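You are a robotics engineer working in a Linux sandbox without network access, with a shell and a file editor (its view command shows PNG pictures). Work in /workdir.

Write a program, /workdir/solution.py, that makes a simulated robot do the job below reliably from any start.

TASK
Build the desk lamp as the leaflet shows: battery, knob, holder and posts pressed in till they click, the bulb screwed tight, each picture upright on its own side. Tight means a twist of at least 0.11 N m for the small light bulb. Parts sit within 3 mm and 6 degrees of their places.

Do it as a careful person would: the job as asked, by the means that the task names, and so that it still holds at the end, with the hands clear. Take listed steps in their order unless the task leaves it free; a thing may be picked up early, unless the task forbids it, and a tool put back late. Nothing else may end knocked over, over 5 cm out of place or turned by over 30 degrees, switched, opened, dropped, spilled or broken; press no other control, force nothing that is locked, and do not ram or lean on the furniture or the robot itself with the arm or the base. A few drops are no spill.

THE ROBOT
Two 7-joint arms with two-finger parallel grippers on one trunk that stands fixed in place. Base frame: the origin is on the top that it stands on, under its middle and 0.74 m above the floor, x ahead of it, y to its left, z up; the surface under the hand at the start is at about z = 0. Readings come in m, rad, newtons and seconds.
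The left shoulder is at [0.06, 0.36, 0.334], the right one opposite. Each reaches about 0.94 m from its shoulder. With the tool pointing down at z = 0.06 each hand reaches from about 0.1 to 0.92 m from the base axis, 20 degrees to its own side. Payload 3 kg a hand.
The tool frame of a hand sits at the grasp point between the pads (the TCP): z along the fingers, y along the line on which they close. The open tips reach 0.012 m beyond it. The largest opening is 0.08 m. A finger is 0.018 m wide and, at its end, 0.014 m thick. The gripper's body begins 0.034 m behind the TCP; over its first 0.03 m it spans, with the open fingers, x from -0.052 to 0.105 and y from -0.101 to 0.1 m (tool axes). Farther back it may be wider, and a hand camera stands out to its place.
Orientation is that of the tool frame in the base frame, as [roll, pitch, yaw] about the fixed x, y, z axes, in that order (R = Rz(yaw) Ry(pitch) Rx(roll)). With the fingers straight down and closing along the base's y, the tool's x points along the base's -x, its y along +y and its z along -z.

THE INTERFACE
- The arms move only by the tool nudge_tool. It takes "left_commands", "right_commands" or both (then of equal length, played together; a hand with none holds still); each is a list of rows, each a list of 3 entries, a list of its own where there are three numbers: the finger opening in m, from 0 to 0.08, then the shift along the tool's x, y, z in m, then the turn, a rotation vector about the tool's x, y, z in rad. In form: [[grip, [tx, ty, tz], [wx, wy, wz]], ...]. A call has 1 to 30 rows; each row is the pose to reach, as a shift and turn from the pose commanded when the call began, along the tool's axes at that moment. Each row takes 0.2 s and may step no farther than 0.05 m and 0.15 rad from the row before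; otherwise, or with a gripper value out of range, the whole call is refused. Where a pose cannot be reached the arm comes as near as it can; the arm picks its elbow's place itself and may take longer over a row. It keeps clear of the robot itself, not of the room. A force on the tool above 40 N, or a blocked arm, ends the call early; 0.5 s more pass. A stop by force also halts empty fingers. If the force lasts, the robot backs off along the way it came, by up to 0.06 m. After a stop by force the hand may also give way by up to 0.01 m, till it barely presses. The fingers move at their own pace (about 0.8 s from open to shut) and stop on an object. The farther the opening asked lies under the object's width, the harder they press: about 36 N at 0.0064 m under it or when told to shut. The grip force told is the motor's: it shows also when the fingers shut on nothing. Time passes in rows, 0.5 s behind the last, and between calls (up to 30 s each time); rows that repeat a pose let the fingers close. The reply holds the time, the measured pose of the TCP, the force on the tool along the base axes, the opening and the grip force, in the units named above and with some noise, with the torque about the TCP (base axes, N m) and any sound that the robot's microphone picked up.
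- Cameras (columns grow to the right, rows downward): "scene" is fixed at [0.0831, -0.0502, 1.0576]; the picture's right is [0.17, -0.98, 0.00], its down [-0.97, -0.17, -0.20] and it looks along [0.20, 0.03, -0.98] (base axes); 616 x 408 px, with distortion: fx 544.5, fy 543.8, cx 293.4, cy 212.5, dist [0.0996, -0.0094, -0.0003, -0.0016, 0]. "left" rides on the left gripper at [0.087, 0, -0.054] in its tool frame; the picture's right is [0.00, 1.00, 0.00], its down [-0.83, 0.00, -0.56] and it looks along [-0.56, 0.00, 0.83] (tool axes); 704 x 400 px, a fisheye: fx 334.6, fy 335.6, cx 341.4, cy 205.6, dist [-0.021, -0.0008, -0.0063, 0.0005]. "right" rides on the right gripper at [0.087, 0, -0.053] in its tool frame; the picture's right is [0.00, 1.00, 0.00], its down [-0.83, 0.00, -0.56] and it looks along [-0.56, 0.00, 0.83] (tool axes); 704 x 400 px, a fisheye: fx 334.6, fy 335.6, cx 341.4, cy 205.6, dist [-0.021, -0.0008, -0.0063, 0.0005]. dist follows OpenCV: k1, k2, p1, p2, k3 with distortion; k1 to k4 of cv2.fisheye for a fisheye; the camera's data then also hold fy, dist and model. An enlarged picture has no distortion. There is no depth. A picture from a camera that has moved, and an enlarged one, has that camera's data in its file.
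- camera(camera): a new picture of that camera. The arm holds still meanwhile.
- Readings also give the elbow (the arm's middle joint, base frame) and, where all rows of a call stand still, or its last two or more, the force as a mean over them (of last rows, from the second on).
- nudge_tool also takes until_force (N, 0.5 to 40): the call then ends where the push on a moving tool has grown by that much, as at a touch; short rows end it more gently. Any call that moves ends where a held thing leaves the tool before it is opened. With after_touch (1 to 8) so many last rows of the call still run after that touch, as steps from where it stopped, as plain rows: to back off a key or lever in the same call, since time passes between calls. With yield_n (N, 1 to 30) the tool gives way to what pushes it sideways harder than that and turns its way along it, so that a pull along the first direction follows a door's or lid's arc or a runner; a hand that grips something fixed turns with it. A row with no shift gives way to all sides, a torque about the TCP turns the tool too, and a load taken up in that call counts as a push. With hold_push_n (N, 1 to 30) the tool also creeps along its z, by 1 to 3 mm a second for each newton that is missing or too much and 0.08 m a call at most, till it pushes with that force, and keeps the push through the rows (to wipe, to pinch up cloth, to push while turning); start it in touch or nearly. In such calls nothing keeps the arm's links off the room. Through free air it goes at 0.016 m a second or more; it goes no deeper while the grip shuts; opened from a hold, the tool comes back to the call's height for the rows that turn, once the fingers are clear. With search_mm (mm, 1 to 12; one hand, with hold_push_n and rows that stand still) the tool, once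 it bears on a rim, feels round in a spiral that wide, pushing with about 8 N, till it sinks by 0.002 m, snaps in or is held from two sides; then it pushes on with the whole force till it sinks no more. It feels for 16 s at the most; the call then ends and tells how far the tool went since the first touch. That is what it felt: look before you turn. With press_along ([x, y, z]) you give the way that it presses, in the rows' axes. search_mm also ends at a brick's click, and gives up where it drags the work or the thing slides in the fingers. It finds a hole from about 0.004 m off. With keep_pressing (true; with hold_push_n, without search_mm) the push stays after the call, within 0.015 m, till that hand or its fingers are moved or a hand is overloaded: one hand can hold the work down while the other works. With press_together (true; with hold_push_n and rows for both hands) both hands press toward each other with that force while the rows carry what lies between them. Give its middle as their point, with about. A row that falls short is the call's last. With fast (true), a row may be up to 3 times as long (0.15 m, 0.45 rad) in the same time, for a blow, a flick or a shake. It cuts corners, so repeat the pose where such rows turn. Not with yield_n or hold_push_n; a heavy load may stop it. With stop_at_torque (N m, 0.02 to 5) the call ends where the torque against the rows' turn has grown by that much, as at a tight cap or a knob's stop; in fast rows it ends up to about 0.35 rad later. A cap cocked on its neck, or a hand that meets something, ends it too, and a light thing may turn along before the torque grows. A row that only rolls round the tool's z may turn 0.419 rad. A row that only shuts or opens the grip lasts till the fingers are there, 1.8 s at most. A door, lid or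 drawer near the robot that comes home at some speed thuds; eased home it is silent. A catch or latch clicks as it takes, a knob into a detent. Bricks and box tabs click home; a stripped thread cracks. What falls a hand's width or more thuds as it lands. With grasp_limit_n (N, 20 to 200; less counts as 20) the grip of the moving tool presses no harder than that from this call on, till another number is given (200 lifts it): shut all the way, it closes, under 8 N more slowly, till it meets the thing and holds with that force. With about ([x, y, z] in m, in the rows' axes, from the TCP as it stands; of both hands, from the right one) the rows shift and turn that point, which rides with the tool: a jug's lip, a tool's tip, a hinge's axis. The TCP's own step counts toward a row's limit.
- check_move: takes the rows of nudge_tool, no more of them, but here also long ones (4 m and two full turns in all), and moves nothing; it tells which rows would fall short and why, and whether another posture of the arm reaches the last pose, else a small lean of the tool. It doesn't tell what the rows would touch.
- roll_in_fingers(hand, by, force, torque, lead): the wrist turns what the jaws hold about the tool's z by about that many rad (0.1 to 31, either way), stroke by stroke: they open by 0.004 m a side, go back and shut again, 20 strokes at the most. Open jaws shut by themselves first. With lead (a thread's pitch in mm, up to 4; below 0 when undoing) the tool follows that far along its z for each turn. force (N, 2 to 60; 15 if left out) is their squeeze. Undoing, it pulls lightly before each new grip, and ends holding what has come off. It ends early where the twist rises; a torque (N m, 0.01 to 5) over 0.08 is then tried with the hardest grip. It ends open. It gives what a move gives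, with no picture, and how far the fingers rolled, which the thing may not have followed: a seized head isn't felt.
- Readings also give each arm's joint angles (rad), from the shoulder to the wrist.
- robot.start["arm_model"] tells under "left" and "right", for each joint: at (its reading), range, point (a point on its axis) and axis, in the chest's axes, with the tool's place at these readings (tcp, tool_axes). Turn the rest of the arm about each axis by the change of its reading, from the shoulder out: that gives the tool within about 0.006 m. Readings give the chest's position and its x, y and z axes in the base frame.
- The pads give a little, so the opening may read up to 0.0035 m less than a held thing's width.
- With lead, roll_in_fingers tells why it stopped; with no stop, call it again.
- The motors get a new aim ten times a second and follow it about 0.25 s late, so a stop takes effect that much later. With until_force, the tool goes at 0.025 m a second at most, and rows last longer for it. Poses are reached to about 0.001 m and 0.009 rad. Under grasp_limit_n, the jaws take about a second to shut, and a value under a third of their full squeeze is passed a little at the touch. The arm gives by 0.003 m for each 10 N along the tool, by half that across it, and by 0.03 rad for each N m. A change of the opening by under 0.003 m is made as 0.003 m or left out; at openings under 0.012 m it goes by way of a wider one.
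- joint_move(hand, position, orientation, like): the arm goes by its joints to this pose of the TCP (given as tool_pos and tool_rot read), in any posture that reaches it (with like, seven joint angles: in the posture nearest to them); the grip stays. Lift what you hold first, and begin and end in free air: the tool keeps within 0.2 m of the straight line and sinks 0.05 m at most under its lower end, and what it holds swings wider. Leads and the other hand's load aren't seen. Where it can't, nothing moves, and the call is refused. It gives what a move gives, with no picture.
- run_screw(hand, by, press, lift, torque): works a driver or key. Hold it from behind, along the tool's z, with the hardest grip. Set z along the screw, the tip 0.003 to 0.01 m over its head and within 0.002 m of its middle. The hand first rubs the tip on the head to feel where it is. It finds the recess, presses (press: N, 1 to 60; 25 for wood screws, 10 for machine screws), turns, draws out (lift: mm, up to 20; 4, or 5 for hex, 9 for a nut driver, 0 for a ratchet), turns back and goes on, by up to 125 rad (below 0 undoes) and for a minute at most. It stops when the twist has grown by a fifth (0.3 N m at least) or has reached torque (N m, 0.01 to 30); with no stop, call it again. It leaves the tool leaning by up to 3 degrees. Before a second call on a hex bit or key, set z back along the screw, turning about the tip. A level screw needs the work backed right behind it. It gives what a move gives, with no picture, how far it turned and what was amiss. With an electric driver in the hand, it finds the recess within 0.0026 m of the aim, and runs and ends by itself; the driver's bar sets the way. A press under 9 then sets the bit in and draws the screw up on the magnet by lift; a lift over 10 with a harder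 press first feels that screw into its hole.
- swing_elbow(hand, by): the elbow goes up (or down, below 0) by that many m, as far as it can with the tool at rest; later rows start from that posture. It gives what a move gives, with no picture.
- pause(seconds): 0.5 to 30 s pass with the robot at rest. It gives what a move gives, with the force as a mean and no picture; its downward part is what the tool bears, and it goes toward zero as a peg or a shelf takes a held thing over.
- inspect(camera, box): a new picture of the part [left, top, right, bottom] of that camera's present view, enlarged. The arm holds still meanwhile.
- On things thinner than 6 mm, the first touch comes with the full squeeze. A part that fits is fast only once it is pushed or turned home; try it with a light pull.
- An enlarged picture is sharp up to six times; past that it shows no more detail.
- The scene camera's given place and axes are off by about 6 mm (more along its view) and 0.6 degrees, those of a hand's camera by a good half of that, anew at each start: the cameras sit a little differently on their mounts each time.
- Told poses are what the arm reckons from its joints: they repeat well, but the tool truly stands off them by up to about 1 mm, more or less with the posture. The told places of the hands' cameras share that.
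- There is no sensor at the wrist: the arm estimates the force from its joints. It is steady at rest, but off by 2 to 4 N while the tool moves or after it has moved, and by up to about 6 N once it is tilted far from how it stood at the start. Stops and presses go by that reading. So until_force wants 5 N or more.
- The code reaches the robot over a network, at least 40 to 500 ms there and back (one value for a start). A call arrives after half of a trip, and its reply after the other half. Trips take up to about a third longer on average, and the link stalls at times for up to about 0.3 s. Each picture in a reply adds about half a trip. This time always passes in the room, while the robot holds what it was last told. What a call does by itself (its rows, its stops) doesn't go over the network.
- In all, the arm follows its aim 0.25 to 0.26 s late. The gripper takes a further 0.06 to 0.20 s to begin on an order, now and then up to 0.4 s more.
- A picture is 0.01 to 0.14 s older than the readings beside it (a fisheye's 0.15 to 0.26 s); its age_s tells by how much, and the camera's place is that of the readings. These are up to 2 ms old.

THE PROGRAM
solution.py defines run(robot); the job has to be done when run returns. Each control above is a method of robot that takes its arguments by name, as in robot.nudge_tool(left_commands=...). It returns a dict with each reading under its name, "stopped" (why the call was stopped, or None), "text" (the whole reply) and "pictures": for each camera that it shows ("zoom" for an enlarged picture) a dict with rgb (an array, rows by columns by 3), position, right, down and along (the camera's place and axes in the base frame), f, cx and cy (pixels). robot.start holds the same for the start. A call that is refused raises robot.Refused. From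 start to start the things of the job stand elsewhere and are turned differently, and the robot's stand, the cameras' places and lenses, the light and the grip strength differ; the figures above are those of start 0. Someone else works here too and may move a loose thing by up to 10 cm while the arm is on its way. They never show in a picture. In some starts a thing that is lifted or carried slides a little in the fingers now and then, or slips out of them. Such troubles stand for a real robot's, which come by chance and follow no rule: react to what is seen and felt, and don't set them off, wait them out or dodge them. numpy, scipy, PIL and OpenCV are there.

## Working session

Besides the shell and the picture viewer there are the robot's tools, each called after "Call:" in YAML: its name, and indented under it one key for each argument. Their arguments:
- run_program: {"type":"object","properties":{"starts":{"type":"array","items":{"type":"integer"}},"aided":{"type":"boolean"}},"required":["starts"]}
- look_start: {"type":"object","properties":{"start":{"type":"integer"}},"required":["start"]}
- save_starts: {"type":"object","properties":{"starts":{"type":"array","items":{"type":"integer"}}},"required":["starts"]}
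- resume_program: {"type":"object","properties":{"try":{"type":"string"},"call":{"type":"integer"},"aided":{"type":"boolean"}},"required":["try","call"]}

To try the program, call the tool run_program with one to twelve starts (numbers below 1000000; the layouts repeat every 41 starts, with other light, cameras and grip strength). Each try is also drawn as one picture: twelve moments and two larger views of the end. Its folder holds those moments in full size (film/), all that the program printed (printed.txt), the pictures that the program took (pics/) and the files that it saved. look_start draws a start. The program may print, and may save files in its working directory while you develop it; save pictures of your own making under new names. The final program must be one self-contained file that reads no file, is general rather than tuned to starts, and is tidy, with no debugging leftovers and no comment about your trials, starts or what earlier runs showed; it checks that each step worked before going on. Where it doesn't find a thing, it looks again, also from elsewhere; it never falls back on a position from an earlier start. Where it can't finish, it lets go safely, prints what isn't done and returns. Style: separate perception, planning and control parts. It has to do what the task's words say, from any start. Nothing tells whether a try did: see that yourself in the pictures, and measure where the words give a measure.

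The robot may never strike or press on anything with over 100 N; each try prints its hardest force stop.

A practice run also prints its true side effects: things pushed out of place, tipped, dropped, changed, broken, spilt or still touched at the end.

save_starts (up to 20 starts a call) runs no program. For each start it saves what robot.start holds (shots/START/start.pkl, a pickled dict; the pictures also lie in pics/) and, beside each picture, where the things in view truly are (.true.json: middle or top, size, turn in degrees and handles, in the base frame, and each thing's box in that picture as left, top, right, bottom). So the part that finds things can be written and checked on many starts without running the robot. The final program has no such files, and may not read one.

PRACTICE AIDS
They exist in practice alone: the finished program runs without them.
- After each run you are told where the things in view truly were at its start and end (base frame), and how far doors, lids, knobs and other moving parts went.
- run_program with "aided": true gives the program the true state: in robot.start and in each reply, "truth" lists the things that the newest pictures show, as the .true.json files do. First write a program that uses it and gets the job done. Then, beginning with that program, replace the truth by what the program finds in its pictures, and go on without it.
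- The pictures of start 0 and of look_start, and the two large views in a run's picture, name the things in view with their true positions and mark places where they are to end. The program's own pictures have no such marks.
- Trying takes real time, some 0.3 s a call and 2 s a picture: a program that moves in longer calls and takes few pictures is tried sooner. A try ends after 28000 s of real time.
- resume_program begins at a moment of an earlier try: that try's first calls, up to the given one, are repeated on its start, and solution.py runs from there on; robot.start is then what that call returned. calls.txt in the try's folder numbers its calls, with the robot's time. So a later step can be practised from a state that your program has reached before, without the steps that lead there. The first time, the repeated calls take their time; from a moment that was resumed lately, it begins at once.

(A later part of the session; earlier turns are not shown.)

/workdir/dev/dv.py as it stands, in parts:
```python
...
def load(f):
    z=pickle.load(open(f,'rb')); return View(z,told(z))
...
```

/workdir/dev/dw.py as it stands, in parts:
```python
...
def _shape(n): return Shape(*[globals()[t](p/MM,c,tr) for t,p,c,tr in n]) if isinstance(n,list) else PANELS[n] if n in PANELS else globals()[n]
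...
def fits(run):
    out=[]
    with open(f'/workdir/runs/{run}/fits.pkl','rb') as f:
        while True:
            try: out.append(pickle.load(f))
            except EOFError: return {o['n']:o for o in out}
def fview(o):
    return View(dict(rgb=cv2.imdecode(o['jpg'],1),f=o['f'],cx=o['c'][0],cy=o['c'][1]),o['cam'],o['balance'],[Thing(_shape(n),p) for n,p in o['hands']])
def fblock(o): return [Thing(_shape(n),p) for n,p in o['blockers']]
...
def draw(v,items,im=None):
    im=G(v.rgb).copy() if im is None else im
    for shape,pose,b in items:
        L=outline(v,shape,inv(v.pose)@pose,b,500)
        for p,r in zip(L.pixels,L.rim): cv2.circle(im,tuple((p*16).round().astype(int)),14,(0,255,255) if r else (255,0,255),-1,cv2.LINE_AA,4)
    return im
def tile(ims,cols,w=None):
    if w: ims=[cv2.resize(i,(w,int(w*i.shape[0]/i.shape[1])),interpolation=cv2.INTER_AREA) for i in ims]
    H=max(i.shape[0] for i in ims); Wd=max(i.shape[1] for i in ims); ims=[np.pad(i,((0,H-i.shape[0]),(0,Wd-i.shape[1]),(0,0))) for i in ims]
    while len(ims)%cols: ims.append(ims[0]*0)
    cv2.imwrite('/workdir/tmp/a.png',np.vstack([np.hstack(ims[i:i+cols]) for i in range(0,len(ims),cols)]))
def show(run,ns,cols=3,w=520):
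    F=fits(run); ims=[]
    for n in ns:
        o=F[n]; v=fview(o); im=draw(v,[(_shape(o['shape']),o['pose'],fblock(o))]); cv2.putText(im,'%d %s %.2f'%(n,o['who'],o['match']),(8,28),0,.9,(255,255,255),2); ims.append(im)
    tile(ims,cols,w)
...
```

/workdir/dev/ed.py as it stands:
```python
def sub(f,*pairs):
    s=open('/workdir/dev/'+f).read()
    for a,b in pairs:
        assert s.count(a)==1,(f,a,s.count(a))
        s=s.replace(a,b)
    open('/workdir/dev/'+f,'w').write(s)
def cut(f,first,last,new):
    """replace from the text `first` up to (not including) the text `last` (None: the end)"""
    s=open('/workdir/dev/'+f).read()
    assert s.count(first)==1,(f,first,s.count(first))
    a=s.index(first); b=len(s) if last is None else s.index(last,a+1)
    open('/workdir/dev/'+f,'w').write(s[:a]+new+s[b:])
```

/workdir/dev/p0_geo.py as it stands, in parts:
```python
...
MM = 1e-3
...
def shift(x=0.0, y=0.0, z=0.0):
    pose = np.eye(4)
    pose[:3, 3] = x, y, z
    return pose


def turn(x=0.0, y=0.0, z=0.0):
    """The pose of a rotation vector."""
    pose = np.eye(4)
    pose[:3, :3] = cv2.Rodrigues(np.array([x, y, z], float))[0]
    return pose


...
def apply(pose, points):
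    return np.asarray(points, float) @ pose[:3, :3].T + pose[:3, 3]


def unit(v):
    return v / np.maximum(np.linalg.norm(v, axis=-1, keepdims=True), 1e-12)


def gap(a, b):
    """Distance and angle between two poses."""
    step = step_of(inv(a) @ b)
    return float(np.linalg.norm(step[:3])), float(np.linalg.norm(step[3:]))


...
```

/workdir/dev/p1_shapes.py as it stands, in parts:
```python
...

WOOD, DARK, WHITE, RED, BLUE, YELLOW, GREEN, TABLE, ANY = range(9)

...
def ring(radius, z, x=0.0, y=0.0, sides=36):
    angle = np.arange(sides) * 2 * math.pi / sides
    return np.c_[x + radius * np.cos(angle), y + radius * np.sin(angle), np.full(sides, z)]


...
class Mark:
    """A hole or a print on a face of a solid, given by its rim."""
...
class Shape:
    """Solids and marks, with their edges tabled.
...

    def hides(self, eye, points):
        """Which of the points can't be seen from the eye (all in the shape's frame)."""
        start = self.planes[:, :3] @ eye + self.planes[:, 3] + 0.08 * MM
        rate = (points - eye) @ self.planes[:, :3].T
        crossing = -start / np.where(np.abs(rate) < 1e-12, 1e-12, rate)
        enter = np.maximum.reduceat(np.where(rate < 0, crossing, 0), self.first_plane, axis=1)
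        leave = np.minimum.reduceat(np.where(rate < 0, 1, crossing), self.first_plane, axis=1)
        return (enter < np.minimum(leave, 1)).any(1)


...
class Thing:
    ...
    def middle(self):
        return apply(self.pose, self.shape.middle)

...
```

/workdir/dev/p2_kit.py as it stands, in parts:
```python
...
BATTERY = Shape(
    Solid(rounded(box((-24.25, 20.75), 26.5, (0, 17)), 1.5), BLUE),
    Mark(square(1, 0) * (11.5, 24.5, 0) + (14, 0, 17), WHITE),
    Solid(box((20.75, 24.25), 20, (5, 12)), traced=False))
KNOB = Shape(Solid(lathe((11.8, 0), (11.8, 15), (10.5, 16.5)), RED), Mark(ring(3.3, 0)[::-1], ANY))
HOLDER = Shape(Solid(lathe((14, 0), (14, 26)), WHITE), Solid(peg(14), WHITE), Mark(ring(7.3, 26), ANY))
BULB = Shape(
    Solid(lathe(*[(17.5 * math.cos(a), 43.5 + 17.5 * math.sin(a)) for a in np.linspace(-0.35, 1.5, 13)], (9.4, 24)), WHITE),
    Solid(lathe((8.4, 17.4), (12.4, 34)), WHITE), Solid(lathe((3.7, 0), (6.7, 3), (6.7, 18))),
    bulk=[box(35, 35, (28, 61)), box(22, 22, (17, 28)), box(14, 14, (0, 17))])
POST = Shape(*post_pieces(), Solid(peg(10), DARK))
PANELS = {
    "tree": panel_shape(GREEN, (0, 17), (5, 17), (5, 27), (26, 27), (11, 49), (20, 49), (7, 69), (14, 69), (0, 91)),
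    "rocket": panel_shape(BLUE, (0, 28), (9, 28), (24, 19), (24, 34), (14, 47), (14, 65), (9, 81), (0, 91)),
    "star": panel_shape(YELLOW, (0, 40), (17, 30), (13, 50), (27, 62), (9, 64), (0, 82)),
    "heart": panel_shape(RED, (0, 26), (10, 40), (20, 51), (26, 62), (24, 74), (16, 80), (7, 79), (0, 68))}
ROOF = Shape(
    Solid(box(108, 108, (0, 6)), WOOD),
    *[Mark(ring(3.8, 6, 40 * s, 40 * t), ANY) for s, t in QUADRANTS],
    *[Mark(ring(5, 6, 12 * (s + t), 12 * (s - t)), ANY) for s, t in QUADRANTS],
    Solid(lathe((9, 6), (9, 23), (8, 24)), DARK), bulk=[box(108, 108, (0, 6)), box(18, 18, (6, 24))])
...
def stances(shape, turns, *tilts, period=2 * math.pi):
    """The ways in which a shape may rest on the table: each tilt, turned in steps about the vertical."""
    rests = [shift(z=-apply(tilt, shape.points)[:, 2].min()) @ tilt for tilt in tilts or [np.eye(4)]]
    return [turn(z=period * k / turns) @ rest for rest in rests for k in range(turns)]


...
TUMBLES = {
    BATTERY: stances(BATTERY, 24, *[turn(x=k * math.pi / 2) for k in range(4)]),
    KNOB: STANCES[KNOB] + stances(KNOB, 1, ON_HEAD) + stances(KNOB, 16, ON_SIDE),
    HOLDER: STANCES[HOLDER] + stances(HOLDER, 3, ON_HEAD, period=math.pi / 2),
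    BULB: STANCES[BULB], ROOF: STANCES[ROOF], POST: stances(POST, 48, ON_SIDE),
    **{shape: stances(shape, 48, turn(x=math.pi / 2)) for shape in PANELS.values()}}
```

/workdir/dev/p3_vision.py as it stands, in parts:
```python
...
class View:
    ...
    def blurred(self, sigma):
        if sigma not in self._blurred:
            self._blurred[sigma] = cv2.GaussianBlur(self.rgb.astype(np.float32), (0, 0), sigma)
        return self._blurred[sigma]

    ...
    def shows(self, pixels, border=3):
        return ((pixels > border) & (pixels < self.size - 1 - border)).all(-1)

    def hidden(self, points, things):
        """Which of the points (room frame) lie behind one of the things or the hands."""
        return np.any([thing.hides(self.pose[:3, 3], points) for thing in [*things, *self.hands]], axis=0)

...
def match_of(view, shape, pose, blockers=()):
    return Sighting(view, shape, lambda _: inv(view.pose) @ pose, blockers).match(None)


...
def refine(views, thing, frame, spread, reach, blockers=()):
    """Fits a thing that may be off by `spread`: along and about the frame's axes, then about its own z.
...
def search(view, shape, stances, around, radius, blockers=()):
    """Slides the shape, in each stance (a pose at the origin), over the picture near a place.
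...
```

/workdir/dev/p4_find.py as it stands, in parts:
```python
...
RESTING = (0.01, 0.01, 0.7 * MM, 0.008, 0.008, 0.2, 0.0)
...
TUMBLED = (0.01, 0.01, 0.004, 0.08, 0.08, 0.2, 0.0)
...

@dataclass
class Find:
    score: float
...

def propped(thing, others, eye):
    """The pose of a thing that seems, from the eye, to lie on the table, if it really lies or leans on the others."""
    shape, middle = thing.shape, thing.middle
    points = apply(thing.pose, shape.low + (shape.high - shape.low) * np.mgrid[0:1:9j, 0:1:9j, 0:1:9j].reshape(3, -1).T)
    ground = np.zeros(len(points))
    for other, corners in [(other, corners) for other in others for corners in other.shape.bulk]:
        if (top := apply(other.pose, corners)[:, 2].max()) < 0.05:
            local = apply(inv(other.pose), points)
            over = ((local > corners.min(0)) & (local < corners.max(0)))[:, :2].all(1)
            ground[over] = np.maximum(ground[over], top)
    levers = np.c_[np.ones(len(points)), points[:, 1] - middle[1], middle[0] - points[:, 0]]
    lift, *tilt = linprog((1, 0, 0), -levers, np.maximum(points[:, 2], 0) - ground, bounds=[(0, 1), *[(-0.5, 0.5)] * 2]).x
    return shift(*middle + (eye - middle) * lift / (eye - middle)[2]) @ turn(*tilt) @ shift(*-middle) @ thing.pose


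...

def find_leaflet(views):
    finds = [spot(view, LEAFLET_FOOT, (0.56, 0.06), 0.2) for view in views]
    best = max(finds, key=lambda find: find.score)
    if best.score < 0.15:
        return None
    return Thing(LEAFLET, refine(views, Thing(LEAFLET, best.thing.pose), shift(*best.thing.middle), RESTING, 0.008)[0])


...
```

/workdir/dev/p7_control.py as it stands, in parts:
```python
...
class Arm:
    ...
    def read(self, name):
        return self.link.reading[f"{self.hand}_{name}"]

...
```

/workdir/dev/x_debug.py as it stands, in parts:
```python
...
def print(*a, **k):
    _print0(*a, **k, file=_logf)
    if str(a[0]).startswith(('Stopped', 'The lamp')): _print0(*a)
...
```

View /workdir/tmp/a.png

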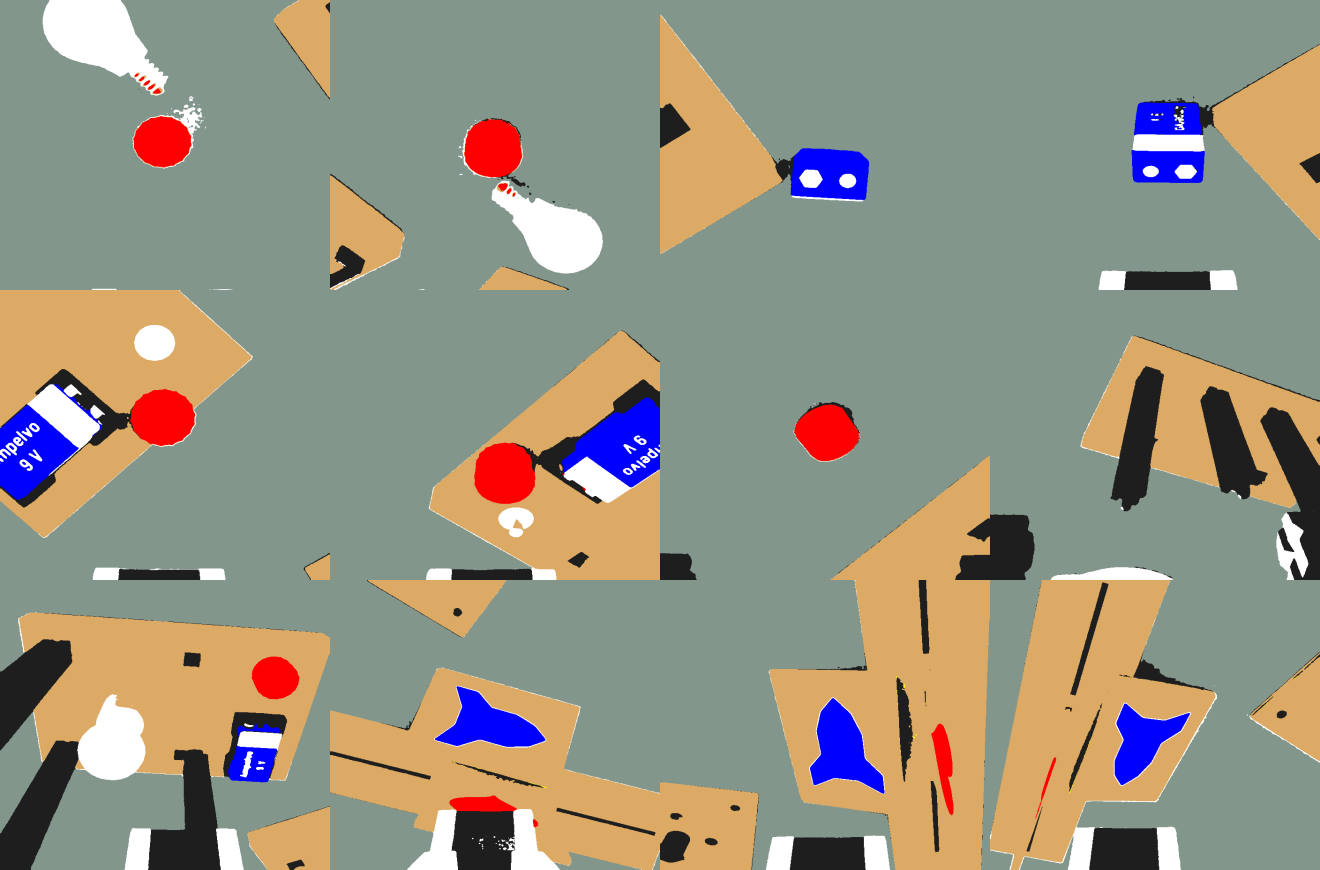

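```bash
cd /workdir/dev; export OMP_NUM_THREADS=1; mkdir -p bak4; cp p*.py bak4/; cat > /tmp/e.py <<'EOF'
from ed import *
sub('p1_shapes.py',
('''    def hides(self, eye, points):
        """Which of the points can't be seen from the eye (all in the shape's frame)."""
''','''    def entries(self, eye, points):
        """At what share of the way from the eye to each point (shape's frame) each solid is met; infinite if it isn't."""
'''),
('''        return (enter < np.minimum(leave, 1)).any(1)
''','''        return np.where(enter < np.minimum(leave, 1), enter, np.inf)

    def hides(self, eye, points):
        return np.isfinite(self.entries(eye, points)).any(1)

    @cached_property
    def probes(self):
        """Points spread through the solids and over the marks; for each, the way it faces and the colours it may show."""
        rng, rows = np.random.default_rng(0), []
        pieces = [piece for piece in self.pieces if piece.colour != ANY]
        sizes = np.array([np.linalg.norm(np.ptp(piece.points, axis=0)) for piece in pieces]) ** 1.5
        for piece, size in zip(pieces, sizes):
            count, centre = 8 + int(120 * size / sizes.sum()), piece.points.mean(0)
            first, second = piece.points[rng.integers(len(piece.points), size=(2, count))]
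            if isinstance(piece, Mark):
                points, facing, colours = centre + rng.uniform(0.2, 0.75, (count, 1)) * (first - centre), piece.normal, [piece.colour]
            else:
                points, facing, colours = first + rng.uniform(size=(count, 1)) * (second - first), np.zeros(3), list(self.colours)
            rows += [(point - 0.7 * MM * unit(point - centre), facing, np.isin(range(ANY), colours)) for point in points]
        return [np.array(column) for column in zip(*rows)]
'''),
('''    def hides(self, eye, points):
        """Which of the points (room frame) can't be seen from the eye."""
        ahead, back = self.middle - eye, inv(self.pose)
        near = ahead @ ahead - np.maximum(unit(points - eye) @ ahead, 0) ** 2 < self.shape.radius ** 2
        if near.any():
            near[near] = self.shape.hides(apply(back, eye), apply(back, points[near]))
        return near
''','''    def entries(self, eye, points):
        """As `Shape.entries`, in the room's frame."""
        ahead, back = self.middle - eye, inv(self.pose)
        near = ahead @ ahead - np.maximum(unit(points - eye) @ ahead, 0) ** 2 < self.shape.radius ** 2
        shares = np.full((len(points), len(self.shape.solids)), np.inf)
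        if near.any():
            shares[near] = self.shape.entries(apply(back, eye), apply(back, points[near]))
        return shares

    def hides(self, eye, points):
        return np.isfinite(self.entries(eye, points)).any(1)
'''))
sub('p2_kit.py',
('Mark(ring(3.3, 0)[::-1], ANY))','Mark(ring(3.3, 0)[::-1], PIT))'),
('''    BATTERY: stances(BATTERY, 24, *[turn(x=k * math.pi / 2) for k in range(4)]),''',
 '''    BATTERY: stances(BATTERY, 24, *[turn(x=k * math.pi / 2) for k in range(4)], turn(y=-math.pi / 2)),'''))
sub('p1_shapes.py',('WOOD, DARK, WHITE, RED, BLUE, YELLOW, GREEN, TABLE, ANY = range(9)','WOOD, DARK, WHITE, RED, BLUE, YELLOW, GREEN, TABLE, ANY = range(9)'))
sub('p2_kit.py',('Mark(ring(3.3, 0)[::-1], PIT))','Mark(ring(3.3, 0)[::-1], DARK))'))
sub('p3_vision.py',
('''@dataclass
class Outline:''','''class Evidence:
    """What a view shows beyond the known things, on a coarse grid of its pixels."""

    STEP = 4

    def __init__(self, view, known):
        self.view, self.colours = view, view.colours[::self.STEP, ::self.STEP].ravel()
        brightness, red = view.blurred(1.5)[::self.STEP, ::self.STEP].sum(-1).ravel(), self.colours == RED
        self.colours = np.where(red & (brightness < 0.45 * np.percentile(np.r_[brightness[red], 0], 60)), DARK, self.colours)
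        pixels = np.stack(np.meshgrid(*[np.arange(0, size, self.STEP) for size in view.size]), -1)
        self.columns, rays = pixels.shape[1], (pixels.reshape(-1, 2) - view.centre) / view.f
        far = apply(view.pose, np.c_[rays, np.ones(len(rays))])
        self.depth, self.expected = np.ones(len(rays)), np.full(len(rays), TABLE)
        for thing in [*known, *view.hands]:
            entries = thing.entries(view.pose[:3, 3], far)
            nearer = np.flatnonzero(entries.min(1) < self.depth)
            self.depth[nearer] = entries[nearer].min(1)
            self.expected[nearer] = np.array([solid.colour for solid in thing.shape.solids])[entries[nearer].argmin(1)]

    def votes(self, points, allowed):
        """For points in the room, each with the colours it may show: 1 where it shows one, -1 where not, 0 where it is hidden.

        A colour that a known thing accounts for counts for less."""
        seen = apply(inv(self.view.pose), points)
        pixels = self.view.pixels(seen)
        x, y = np.moveaxis((np.clip(pixels, 0, self.view.size - self.STEP) / self.STEP).round().astype(int), -1, 0)
        at = y * self.columns + x
        colours = self.colours[at]
        votes = np.where(allowed[np.arange(len(allowed)), colours], np.where(colours == self.expected[at], 0.4, 1), -1)
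        return votes * (self.view.shows(pixels) & (seen[..., 2] < self.depth[at] + 0.005))

    def support(self, shape, poses):
        """How well the colours bear a shape out at each of the poses, from -1 to 1, and how much its marks add to that."""
        points, facing, allowed = shape.probes
        votes = self.votes(points @ poses[:, :3, :3].transpose(0, 2, 1) + poses[:, None, :3, 3], allowed)
        eyes = unit(np.einsum("ni,nij->nj", self.view.pose[:3, 3] - poses[:, :3, 3], poses[:, :3, :3]))
        on_mark = facing.any(1)
        marks = (votes * (eyes @ facing.T > 0.2)).sum(1) / max(on_mark.sum(), 1)
        body = votes[:, ~on_mark]
        return body.sum(1) / (0.7 * (body != 0).sum(1) + 0.3 * body.shape[1]), marks


@dataclass
class Outline:'''))
cut('p4_find.py','def propped(','def find_leaflet','''def support(evidence, shape, poses):
    """How well the colours in several views bear a shape out at each of the poses; it can't reach into the table."""
    body, marks = np.mean([each.support(shape, poses) for each in evidence], axis=0)
    lowest = (poses[:, 2, :3] @ shape.probes[0].T).min(1) + poses[:, 2, 3]
    return body + 0.5 * marks + np.minimum(lowest, 0) / 0.02


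def free_poses(evidence, lead):
    """A few poses of any tilt and height near a lead that the colours bear out, found by climbing from random ones."""
    shape, rng = lead.shape, np.random.default_rng(0)
    places = lead.middle * (1, 1, 0) + rng.uniform((-1, -1, 0), 1, (60000, 3)) * (shape.radius + 0.03) * (1, 1, 1.7)
    votes = sum(each.votes(places[:, None], np.isin(range(ANY), list(shape.colours))[None])[:, 0] for each in evidence)
    poses = np.tile(np.eye(4), (2400, 1, 1))
    poses[:, :3, :3], poses[:, :3, 3] = Rotation.random(2400, rng).as_matrix(), places[np.argsort(-votes)[:120]].repeat(20, 0)
    centred = shift(*-shape.middle)
    scores = support(evidence, shape, poses @ centred)
    for spread in np.geomspace(0.4, 0.02, 80):
        tries = poses.copy()
        tries[:, :3, :3] = Rotation.from_rotvec(rng.normal(0, spread, (len(poses), 3))).as_matrix() @ poses[:, :3, :3]
        tries[:, :3, 3] += rng.normal(0, 0.4 * spread * shape.radius, (len(poses), 3))
        new = support(evidence, shape, tries @ centred)
        poses[new > scores], scores = tries[new > scores], np.maximum(new, scores)
        keep = np.argsort(-scores)[:max(int(0.8 * len(poses)), 60)]
        poses, scores = poses[keep], scores[keep]
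    other = next((pose for pose in poses if np.abs(np.abs(poses[0, :3, 2] @ pose[:3, 2]) - 1) > 0.1), poses[1])
    flips = [np.eye(4), *[turn(*math.pi * axis) for axis in np.eye(3)]]
    return [pose @ flip @ centred for pose in (poses[0], other) for flip in flips]


def spun(views, thing, known):
    """The pose of a long or round thing turned about its own axis to suit the edges; a round one's x is set level."""
    level = thing.pose @ turn(z=math.atan2(-thing.pose[2, 0], thing.pose[2, 1]))
    poses = [level @ turn(z=angle) for angle in np.arange(0, 1.5, 0.26)] if thing.shape in (POST, HOLDER) else [level]
    return max(poses, key=lambda pose: sum(match_of(view, thing.shape, pose, known) for view in views))


def study(views, lead, known):
    """How a lost part lies, leans or stands near a lead, going by close views of which the first is from above."""
    shape, evidence, finds = lead.shape, [Evidence(view, known) for view in views], []
    starts = [(pose, RESTING) for _, pose in search(views[0], shape, TUMBLES[shape], lead.middle, 0.035, known)[:4]]
    starts += [(pose @ turn(x=math.pi * flip) if flip else pose, RESTING) for pose, _ in [] for flip in (0, 1)]
    starts += [(pose, TUMBLED) for pose in free_poses(evidence, lead)]
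    for pose, spread in starts:
        if spread is TUMBLED and shape in (KNOB, HOLDER, BULB, POST):
            pose = spun(views, Thing(shape, pose), known)
        pose, _ = refine(views, Thing(shape, pose), shift(*apply(pose, shape.middle)), spread, 0.004, known)
        match = np.mean([match_of(view, shape, pose, known) for view in views])
        score = support(evidence, shape, pose[None])[0] * (0.3 + 0.7 * match) * (1 if spread is RESTING else 0.93)
        finds.append(Find(float(score), Thing(shape, pose)))
    return max(finds, key=lambda find: find.score)


''')
sub('p4_find.py',('''    starts += [(pose @ turn(x=math.pi * flip) if flip else pose, RESTING) for pose, _ in [] for flip in (0, 1)]
''',''))
EOF
PYTHONPATH=. python3 /tmp/e.py
cat > t_study.py <<'EOF'
import sys; A=sys.argv; sys.argv=['x']
exec(open('dw.py').read().split("if __name__")[0])
def truths(run):
    out=[]
    with open(f'/workdir/runs/{run}/truth.pkl','rb') as f:
        while True:
            try: out.append(pickle.load(f))
            except EOFError: return out
KEY=dict(BATTERY='battery',KNOB='knob',HOLDER='holder',BULB='light bulb',POST='post',ROOF='roof')
def cases(run):
    F=fits(run); T=truths(run); groups={}
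    for n,o in F.items():
        if o['who']=='study': groups.setdefault(o['prior'].tobytes(),[]).append(o)
    for g in groups.values():
        o=g[0]; key=KEY.get(o['shape'],o['shape']); lead=Thing(_shape(o['shape']),o['prior'])
        ts=[np.array(t['centre']) for c,L in T if o['call']-8<=c<=g[-1]['call'] for t in L if key in t['name']]
        t=min(ts,key=lambda p:np.linalg.norm(p[:2]-lead.middle[:2])) if ts else np.zeros(3)
        yield g,lead,t
if A[0].endswith('t_study.py'):
  ims=[]
  for run in A[1].split(','):
    for g,lead,t in cases(run):
        if len(A)>2 and g[0]['n'] not in eval(A[2]): continue
        views=[fview(o) for o in g]; known=fblock(g[0]); t0=time.time(); f=study(views,lead,known); old=Thing(lead.shape,g[0]['pose'])
        ev=[Evidence(v,known) for v in views]; b,m=np.mean([e.support(lead.shape,f.thing.pose[None]) for e in ev],0)[:,0]
        print(run[-2:],g[0]['n'],g[0]['shape'][:5],'score %.2f body %.2f marks %.2f'%(f.score,b,m),'err',((f.thing.middle-t)*1e3).round().astype(int),'z %.0f'%(t[2]*1e3),'up',f.thing.pose[2,:3].round(2),'vs old %.0fmm %.2f'%(1e3*np.linalg.norm(f.thing.middle-old.middle),f.thing.pose[:3,2]@old.pose[:3,2]),'%.0fs'%(time.time()-t0),flush=True)
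        ims+=[cv2.resize(draw(v,[(lead.shape,f.thing.pose,known)]),(330,330),interpolation=cv2.INTER_AREA) for v in views[:3]]
  if len(A)>2: tile(ims,6)
EOF
(python3 t_study.py 036_start52,036_start41,036_start47,036_start45 > /tmp/s1.txt 2>&1 &  python3 t_study.py 036_start42,036_start44 > /tmp/s2.txt 2>&1; wait); cat /tmp/s1.txt /tmp/s2.txt
```

```text
52 13 BATTE score 0.79 body 0.96 marks 0.33 err [ 0 -1  0] z 24 up [ 1.  0. -0.] vs old 7mm 0.10 5s
52 16 BATTE score 0.73 body 0.91 marks 0.33 err [ 0 -1  0] z 24 up [ 1.  0. -0.] vs old 9mm 1.00 5s
52 21 BATTE score 0.85 body 0.96 marks 0.33 err [ 0 -1  1] z 24 up [ 1.  0. -0.] vs old 8mm 0.07 5s
52 24 BATTE score 0.73 body 0.92 marks 0.33 err [ 0 -1  0] z 24 up [ 1.  0. -0.] vs old 8mm -0.99 5s
52 30 KNOB score 1.17 body 1.00 marks 1.00 err [ 1 -1  0] z 9 up [ 0. -0. -1.] vs old 2mm -1.00 4s
41 16 BATTE score 0.96 body 0.84 marks 1.00 err [0 0 0] z 37 up [0.25 0.17 0.95] vs old 0mm 1.00 5s
41 29 KNOB score 0.89 body 1.00 marks 0.00 err [0 0 0] z 9 up [-0. -0.  1.] vs old 0mm 1.00 4s
41 40 HOLDE score 0.82 body 0.99 marks 0.00 err [0 0 0] z 14 up [ 0.89  0.46 -0.03] vs old 0mm 1.00 6s
41 65 BULB score 0.81 body 0.99 marks 0.00 err [0 0 0] z 14 up [-0.97 -0.    0.26] vs old 0mm 1.00 4s
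41 83 POST score 0.67 body 0.89 marks 0.00 err [0 0 0] z 8 up [-1. -0. -0.] vs old 0mm 1.00 5s
41 100 POST score 0.69 body 0.86 marks 0.00 err [1 0 0] z 8 up [-1. -0. -0.] vs old 0mm 1.00 5s
41 117 POST score 0.41 body 0.77 marks 0.00 err [-1  2 26] z 85 up [ 0.03  0.01 -1.  ] vs old 104mm -0.03 6s
41 120 POST score 0.41 body 0.76 marks 0.00 err [ 1 -1 -1] z 85 up [ 0.05  0.01 -1.  ] vs old 78mm 0.06 11s
41 123 POST score 0.42 body 1.00 marks 0.00 err [-182  -18   -3] z 74 up [ 0.43  0.13 -0.89] vs old 77mm 0.45 2s
41 124 POST score 0.37 body 0.68 marks 0.00 err [ 1 -1 -3] z 85 up [-0.    0.03 -1.  ] vs old 45mm -0.31 12s
41 127 POST score 0.61 body 0.86 marks 0.00 err [0 0 2] z 85 up [ 0.01  0.   -1.  ] vs old 48mm -0.22 6s
41 134 POST score 0.39 body 0.78 marks 0.00 err [ 0 -2 14] z 85 up [-0.    0.01 -1.  ] vs old 92mm 0.01 5s
41 140 POST score 0.43 body 1.00 marks 0.00 err [-219    9   36] z 74 up [0.13 0.48 0.87] vs old 104mm -0.14 2s
41 141 POST score 0.44 body 0.97 marks 0.00 err [-220    8  -66] z 74 up [-1. -0. -0.] vs old 11mm -0.99 2s
41 150 POST score 0.68 body 0.90 marks 0.00 err [0 1 0] z 8 up [-1. -0.  0.] vs old 0mm 1.00 5s
47 22 KNOB score 1.12 body 1.00 marks 1.00 err [0 0 0] z 29 up [ 0.    0.03 -1.  ] vs old 1mm -1.00 4s
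45 11 BATTE score 1.08 body 1.00 marks 1.00 err [-1  0  1] z 9 up [ 0. -0.  1.] vs old 0mm 1.00 5s
45 34 KNOB score 0.81 body 1.00 marks 0.33 err [ 0 -1  1] z 31 up [-0.02  1.    0.07] vs old 0mm 1.00 4s
45 37 KNOB score 0.84 body 1.00 marks 0.33 err [-1 -1  1] z 31 up [0.01 1.   0.01] vs old 1mm -1.00 4s
45 44 KNOB score 0.86 body 1.00 marks 0.33 err [0 0 0] z 11 up [-0.01  1.    0.07] vs old 0mm 1.00 4s
45 57 KNOB score 0.72 body 0.99 marks 0.00 err [0 0 1] z 11 up [-1.  0. -0.] vs old 0mm -1.00 4s
42 13 BATTE score 1.13 body 0.99 marks 1.00 err [0 0 0] z 9 up [0. 0. 1.] vs old 0mm 1.00 5s
42 26 KNOB score 0.89 body 1.00 marks 0.00 err [0 0 0] z 9 up [0. 0. 1.] vs old 0mm 1.00 4s
42 44 HOLDE score 0.39 body 0.89 marks 0.00 err [0 0 0] z 34 up [0.02 0.52 0.86] vs old 1mm 0.39 8s
42 63 BULB score 0.81 body 1.00 marks 0.00 err [-1  0  0] z 14 up [-0.97  0.    0.26] vs old 0mm 1.00 5s
42 70 BULB score 0.82 body 1.00 marks 0.00 err [0 0 0] z 14 up [-0.97 -0.    0.26] vs old 0mm 1.00 5s
42 74 BULB score 0.77 body 1.00 marks 0.00 err [ 0  0 -1] z 14 up [-0.97  0.    0.26] vs old 0mm 1.00 4s
42 108 POST score 0.67 body 0.84 marks 0.00 err [0 0 0] z 8 up [-1. -0.  0.] vs old 0mm 1.00 6s
42 125 POST score 0.67 body 0.93 marks 0.00 err [0 0 0] z 19 up [-0.02  0.98 -0.19] vs old 0mm 1.00 5s
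42 142 POST score 0.72 body 0.96 marks 0.00 err [0 1 0] z 18 up [ 0.98  0.14 -0.16] vs old 0mm 1.00 5s
42 159 tree score 1.02 body 0.98 marks 0.47 err [ 0  0 -1] z 2 up [-0.01  1.   -0.  ] vs old 0mm -1.00 5s
42 167 rocke score 0.48 body 0.60 marks 0.32 err [  1   1 -13] z 14 up [ 0.  1. -0.] vs old 13mm -1.00 4s
42 174 rocke score 0.63 body 0.79 marks 0.47 err [  2  -1 -12] z 14 up [0. 1. 0.] vs old 12mm 1.00 4s
42 187 heart score 1.16 body 0.97 marks 0.50 err [ 0  0 -1] z 2 up [-0.  1.  0.] vs old 0mm 1.00 2s
42 191 ROOF score 0.63 body 0.85 marks 0.00 err [-1  0 -2] z 12 up [-0. -0.  1.] vs old 0mm 1.00 5s
44 13 BATTE score 0.80 body 0.99 marks 0.00 err [-1  1  0] z 9 up [-0.    0.01 -1.  ] vs old 0mm 1.00 5s
44 28 KNOB score 0.91 body 1.00 marks 0.00 err [0 0 0] z 9 up [-0. -0.  1.] vs old 0mm 1.00 3s
44 39 HOLDE score 0.75 body 0.92 marks 0.00 err [0 0 1] z 14 up [-1.  0. -0.] vs old 0mm 1.00 6s
44 58 BULB score 0.80 body 1.00 marks 0.00 err [1 0 1] z 14 up [-0.97 -0.    0.26] vs old 0mm 1.00 5s
44 77 POST score 0.58 body 0.87 marks 0.00 err [-23  49  -1] z 72 up [-0.01  0.29  0.96] vs old 66mm -0.11 5s
44 80 POST score 0.39 body 0.75 marks 0.00 err [2 1 2] z 72 up [-0.01  0.25 -0.97] vs old 70mm 0.25 11s
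44 85 POST score 0.53 body 0.87 marks 0.00 err [-21  49  -9] z 72 up [0.29 0.01 0.96] vs old 58mm 0.10 5s
44 88 POST score 0.43 body 0.88 marks 0.00 err [-1 -1 12] z 72 up [ 0.22  0.08 -0.97] vs old 61mm -0.22 5s
44 99 POST score 0.40 body 0.74 marks 0.00 err [  1   5 -14] z 22 up [-1. -0. -0.] vs old 13mm 0.98 6s
44 121 POST score 0.52 body 0.78 marks 0.00 err [ 0  0 -1] z 28 up [ 0.01  1.   -0.02] vs old 1mm 1.00 13s
44 124 POST score 0.49 body 0.87 marks 0.00 err [ 1 -1  5] z 72 up [ 0.07  0.23 -0.97] vs old 70mm 0.01 5s
44 127 POST score 0.47 body 0.88 marks 0.00 err [-1  1 10] z 72 up [ 0.24  0.02 -0.97] vs old 60mm -0.21 4s
44 130 POST score 0.51 body 0.75 marks 0.00 err [ 0  0 -1] z 28 up [ 0.01  1.   -0.01] vs old 0mm 1.00 6s
44 133 POST score 0.38 body 1.00 marks 0.00 err [-306  -31   40] z 28 up [0.29 0.48 0.83] vs old 76mm -0.09 2s
44 141 POST score 0.42 body 0.84 marks 0.00 err [0 1 8] z 72 up [ 0.11  0.17 -0.98] vs old 56mm 0.08 4s
44 144 POST score 0.50 body 0.91 marks 0.00 err [-1  0  4] z 72 up [ 0.26  0.01 -0.96] vs old 53mm -0.24 5s
44 158 POST score 0.62 body 0.83 marks 0.00 err [0 0 0] z 8 up [-1. -0.  0.] vs old 1mm 1.00 5s
44 166 POST score 0.68 body 0.89 marks 0.00 err [0 0 0] z 8 up [-1. -0. -0.] vs old 0mm 1.00 5s
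```

```bash
cd /workdir/dev; export OMP_NUM_THREADS=1; cat > /tmp/e.py <<'EOF'
from ed import *
old=open('bak4/p4_find.py').read(); prop=old[old.index('def propped('):old.index('def study(')]
sub('p4_find.py',
('def support(evidence', prop+'def support(evidence'),
('''    votes = sum(each.votes(places[:, None], np.isin(range(ANY), list(shape.colours))[None])[:, 0] for each in evidence)
''','''    telling = shape.pieces[1].colour if shape in PANELS.values() else shape.main_colour
    votes = sum(each.votes(places[:, None], np.arange(ANY)[None] == telling)[:, 0] for each in evidence)
'''),
('''    starts = [(pose, RESTING) for _, pose in search(views[0], shape, TUMBLES[shape], lead.middle, 0.035, known)[:4]]
    starts += [(pose, TUMBLED) for pose in free_poses(evidence, lead)]
    for pose, spread in starts:
        if spread is TUMBLED and shape in (KNOB, HOLDER, BULB, POST):
            pose = spun(views, Thing(shape, pose), known)
        pose, _ = refine(views, Thing(shape, pose), shift(*apply(pose, shape.middle)), spread, 0.004, known)
        match = np.mean([match_of(view, shape, pose, known) for view in views])
        score = support(evidence, shape, pose[None])[0] * (0.3 + 0.7 * match) * (1 if spread is RESTING else 0.93)
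        finds.append(Find(float(score), Thing(shape, pose)))
''','''    flat = [pose for _, pose in search(views[0], shape, TUMBLES[shape], lead.middle, 0.035, known)[:6]]
    raised = [propped(Thing(shape, pose), known, views[0].pose[:3, 3]) for pose in flat]
    loose = [pose for pose, low in zip(raised, flat) if gap(pose, low)[0] > MM]
    loose += [spun(views, Thing(shape, pose), known) for pose in free_poses(evidence, lead)]
    for poses, spread, trust in ((flat, RESTING, 1.0), (loose, TUMBLED, 0.93)):
        for pose in poses:
            pose, _ = refine(views, Thing(shape, pose), shift(*apply(pose, shape.middle)), spread, 0.005, known)
            match = np.mean([match_of(view, shape, pose, known) for view in views])
            on_head = shape is POST and pose[2, 2] < -0.6
            score = support(evidence, shape, pose[None])[0] * (0.3 + 0.7 * match) * trust * (0.6 if on_head else 1)
            finds.append(Find(float(score), Thing(shape, pose)))
'''),
('''    level = thing.pose @ turn(z=math.atan2(-thing.pose[2, 0], thing.pose[2, 1]))
''','''    if thing.shape not in (KNOB, HOLDER, BULB, POST):
        return thing.pose
    level = thing.pose @ turn(z=math.atan2(-thing.pose[2, 0], thing.pose[2, 1]))
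'''))
sub('p3_vision.py',('''/ max(on_mark.sum(), 1)''','''/ max(on_mark.sum() / max(len(np.unique(facing, axis=0)) - 1, 1), 1)'''))
EOF
PYTHONPATH=. python3 /tmp/e.py; (python3 t_study.py 036_start44 "[77,80,99,121,144]" > /tmp/s1.txt 2>&1; cp ../tmp/a.png ../tmp/b.png ) & (sleep 5; python3 t_study.py 036_start42 "[44,167,174]" > /tmp/s2.txt 2>&1;  python3 t_study.py 036_start41 "[117,120,127,134]" >> /tmp/s2.txt 2>&1; cp ../tmp/a.png ../tmp/c.png); wait; cat /tmp/s1.txt /tmp/s2.txt
```

```text
44 77 POST score 0.60 body 0.84 marks 0.00 err [-23  49   0] z 72 up [-0.01  0.29  0.96] vs old 68mm -0.11 8s
44 80 POST score 0.35 body 0.67 marks 0.00 err [2 1 3] z 72 up [0.01 0.25 0.97] vs old 71mm -0.24 14s
44 99 POST score 0.42 body 0.80 marks 0.00 err [1 3 0] z 22 up [-0.98 -0.   -0.22] vs old 1mm 1.00 4s
44 121 POST score 0.51 body 0.78 marks 0.00 err [0 0 0] z 28 up [-1.    0.   -0.01] vs old 0mm 1.00 10s
44 144 POST score 0.46 body 0.73 marks 0.00 err [-1  0  3] z 72 up [-0.    0.28  0.96] vs old 52mm 0.26 4s
42 44 HOLDE score 0.59 body 0.87 marks 0.00 err [-1  0  0] z 34 up [-1.   -0.04 -0.03] vs old 0mm 1.00 10s
42 167 rocke score 0.94 body 0.80 marks 1.00 err [-1  0  0] z 14 up [-0.35  0.93  0.01] vs old 0mm 1.00 6s
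42 174 rocke score 0.99 body 0.79 marks 1.00 err [0 0 0] z 14 up [-0.34  0.94  0.01] vs old 0mm 1.00 4s
41 117 POST score 0.27 body 0.51 marks 0.00 err [ 0  2 24] z 85 up [0.01 0.02 1.  ] vs old 102mm 0.02 6s
41 120 POST score 0.39 body 0.71 marks 0.00 err [ 1  0 -3] z 85 up [0.   0.05 1.  ] vs old 76mm -0.06 9s
41 127 POST score 0.53 body 0.70 marks 0.00 err [0 0 0] z 85 up [-0.01  0.    1.  ] vs old 46mm 0.22 5s
41 134 POST score 0.28 body 0.57 marks 0.00 err [ 0 -2 14] z 85 up [0.01 0.   1.  ] vs old 92mm -0.01 6s
```

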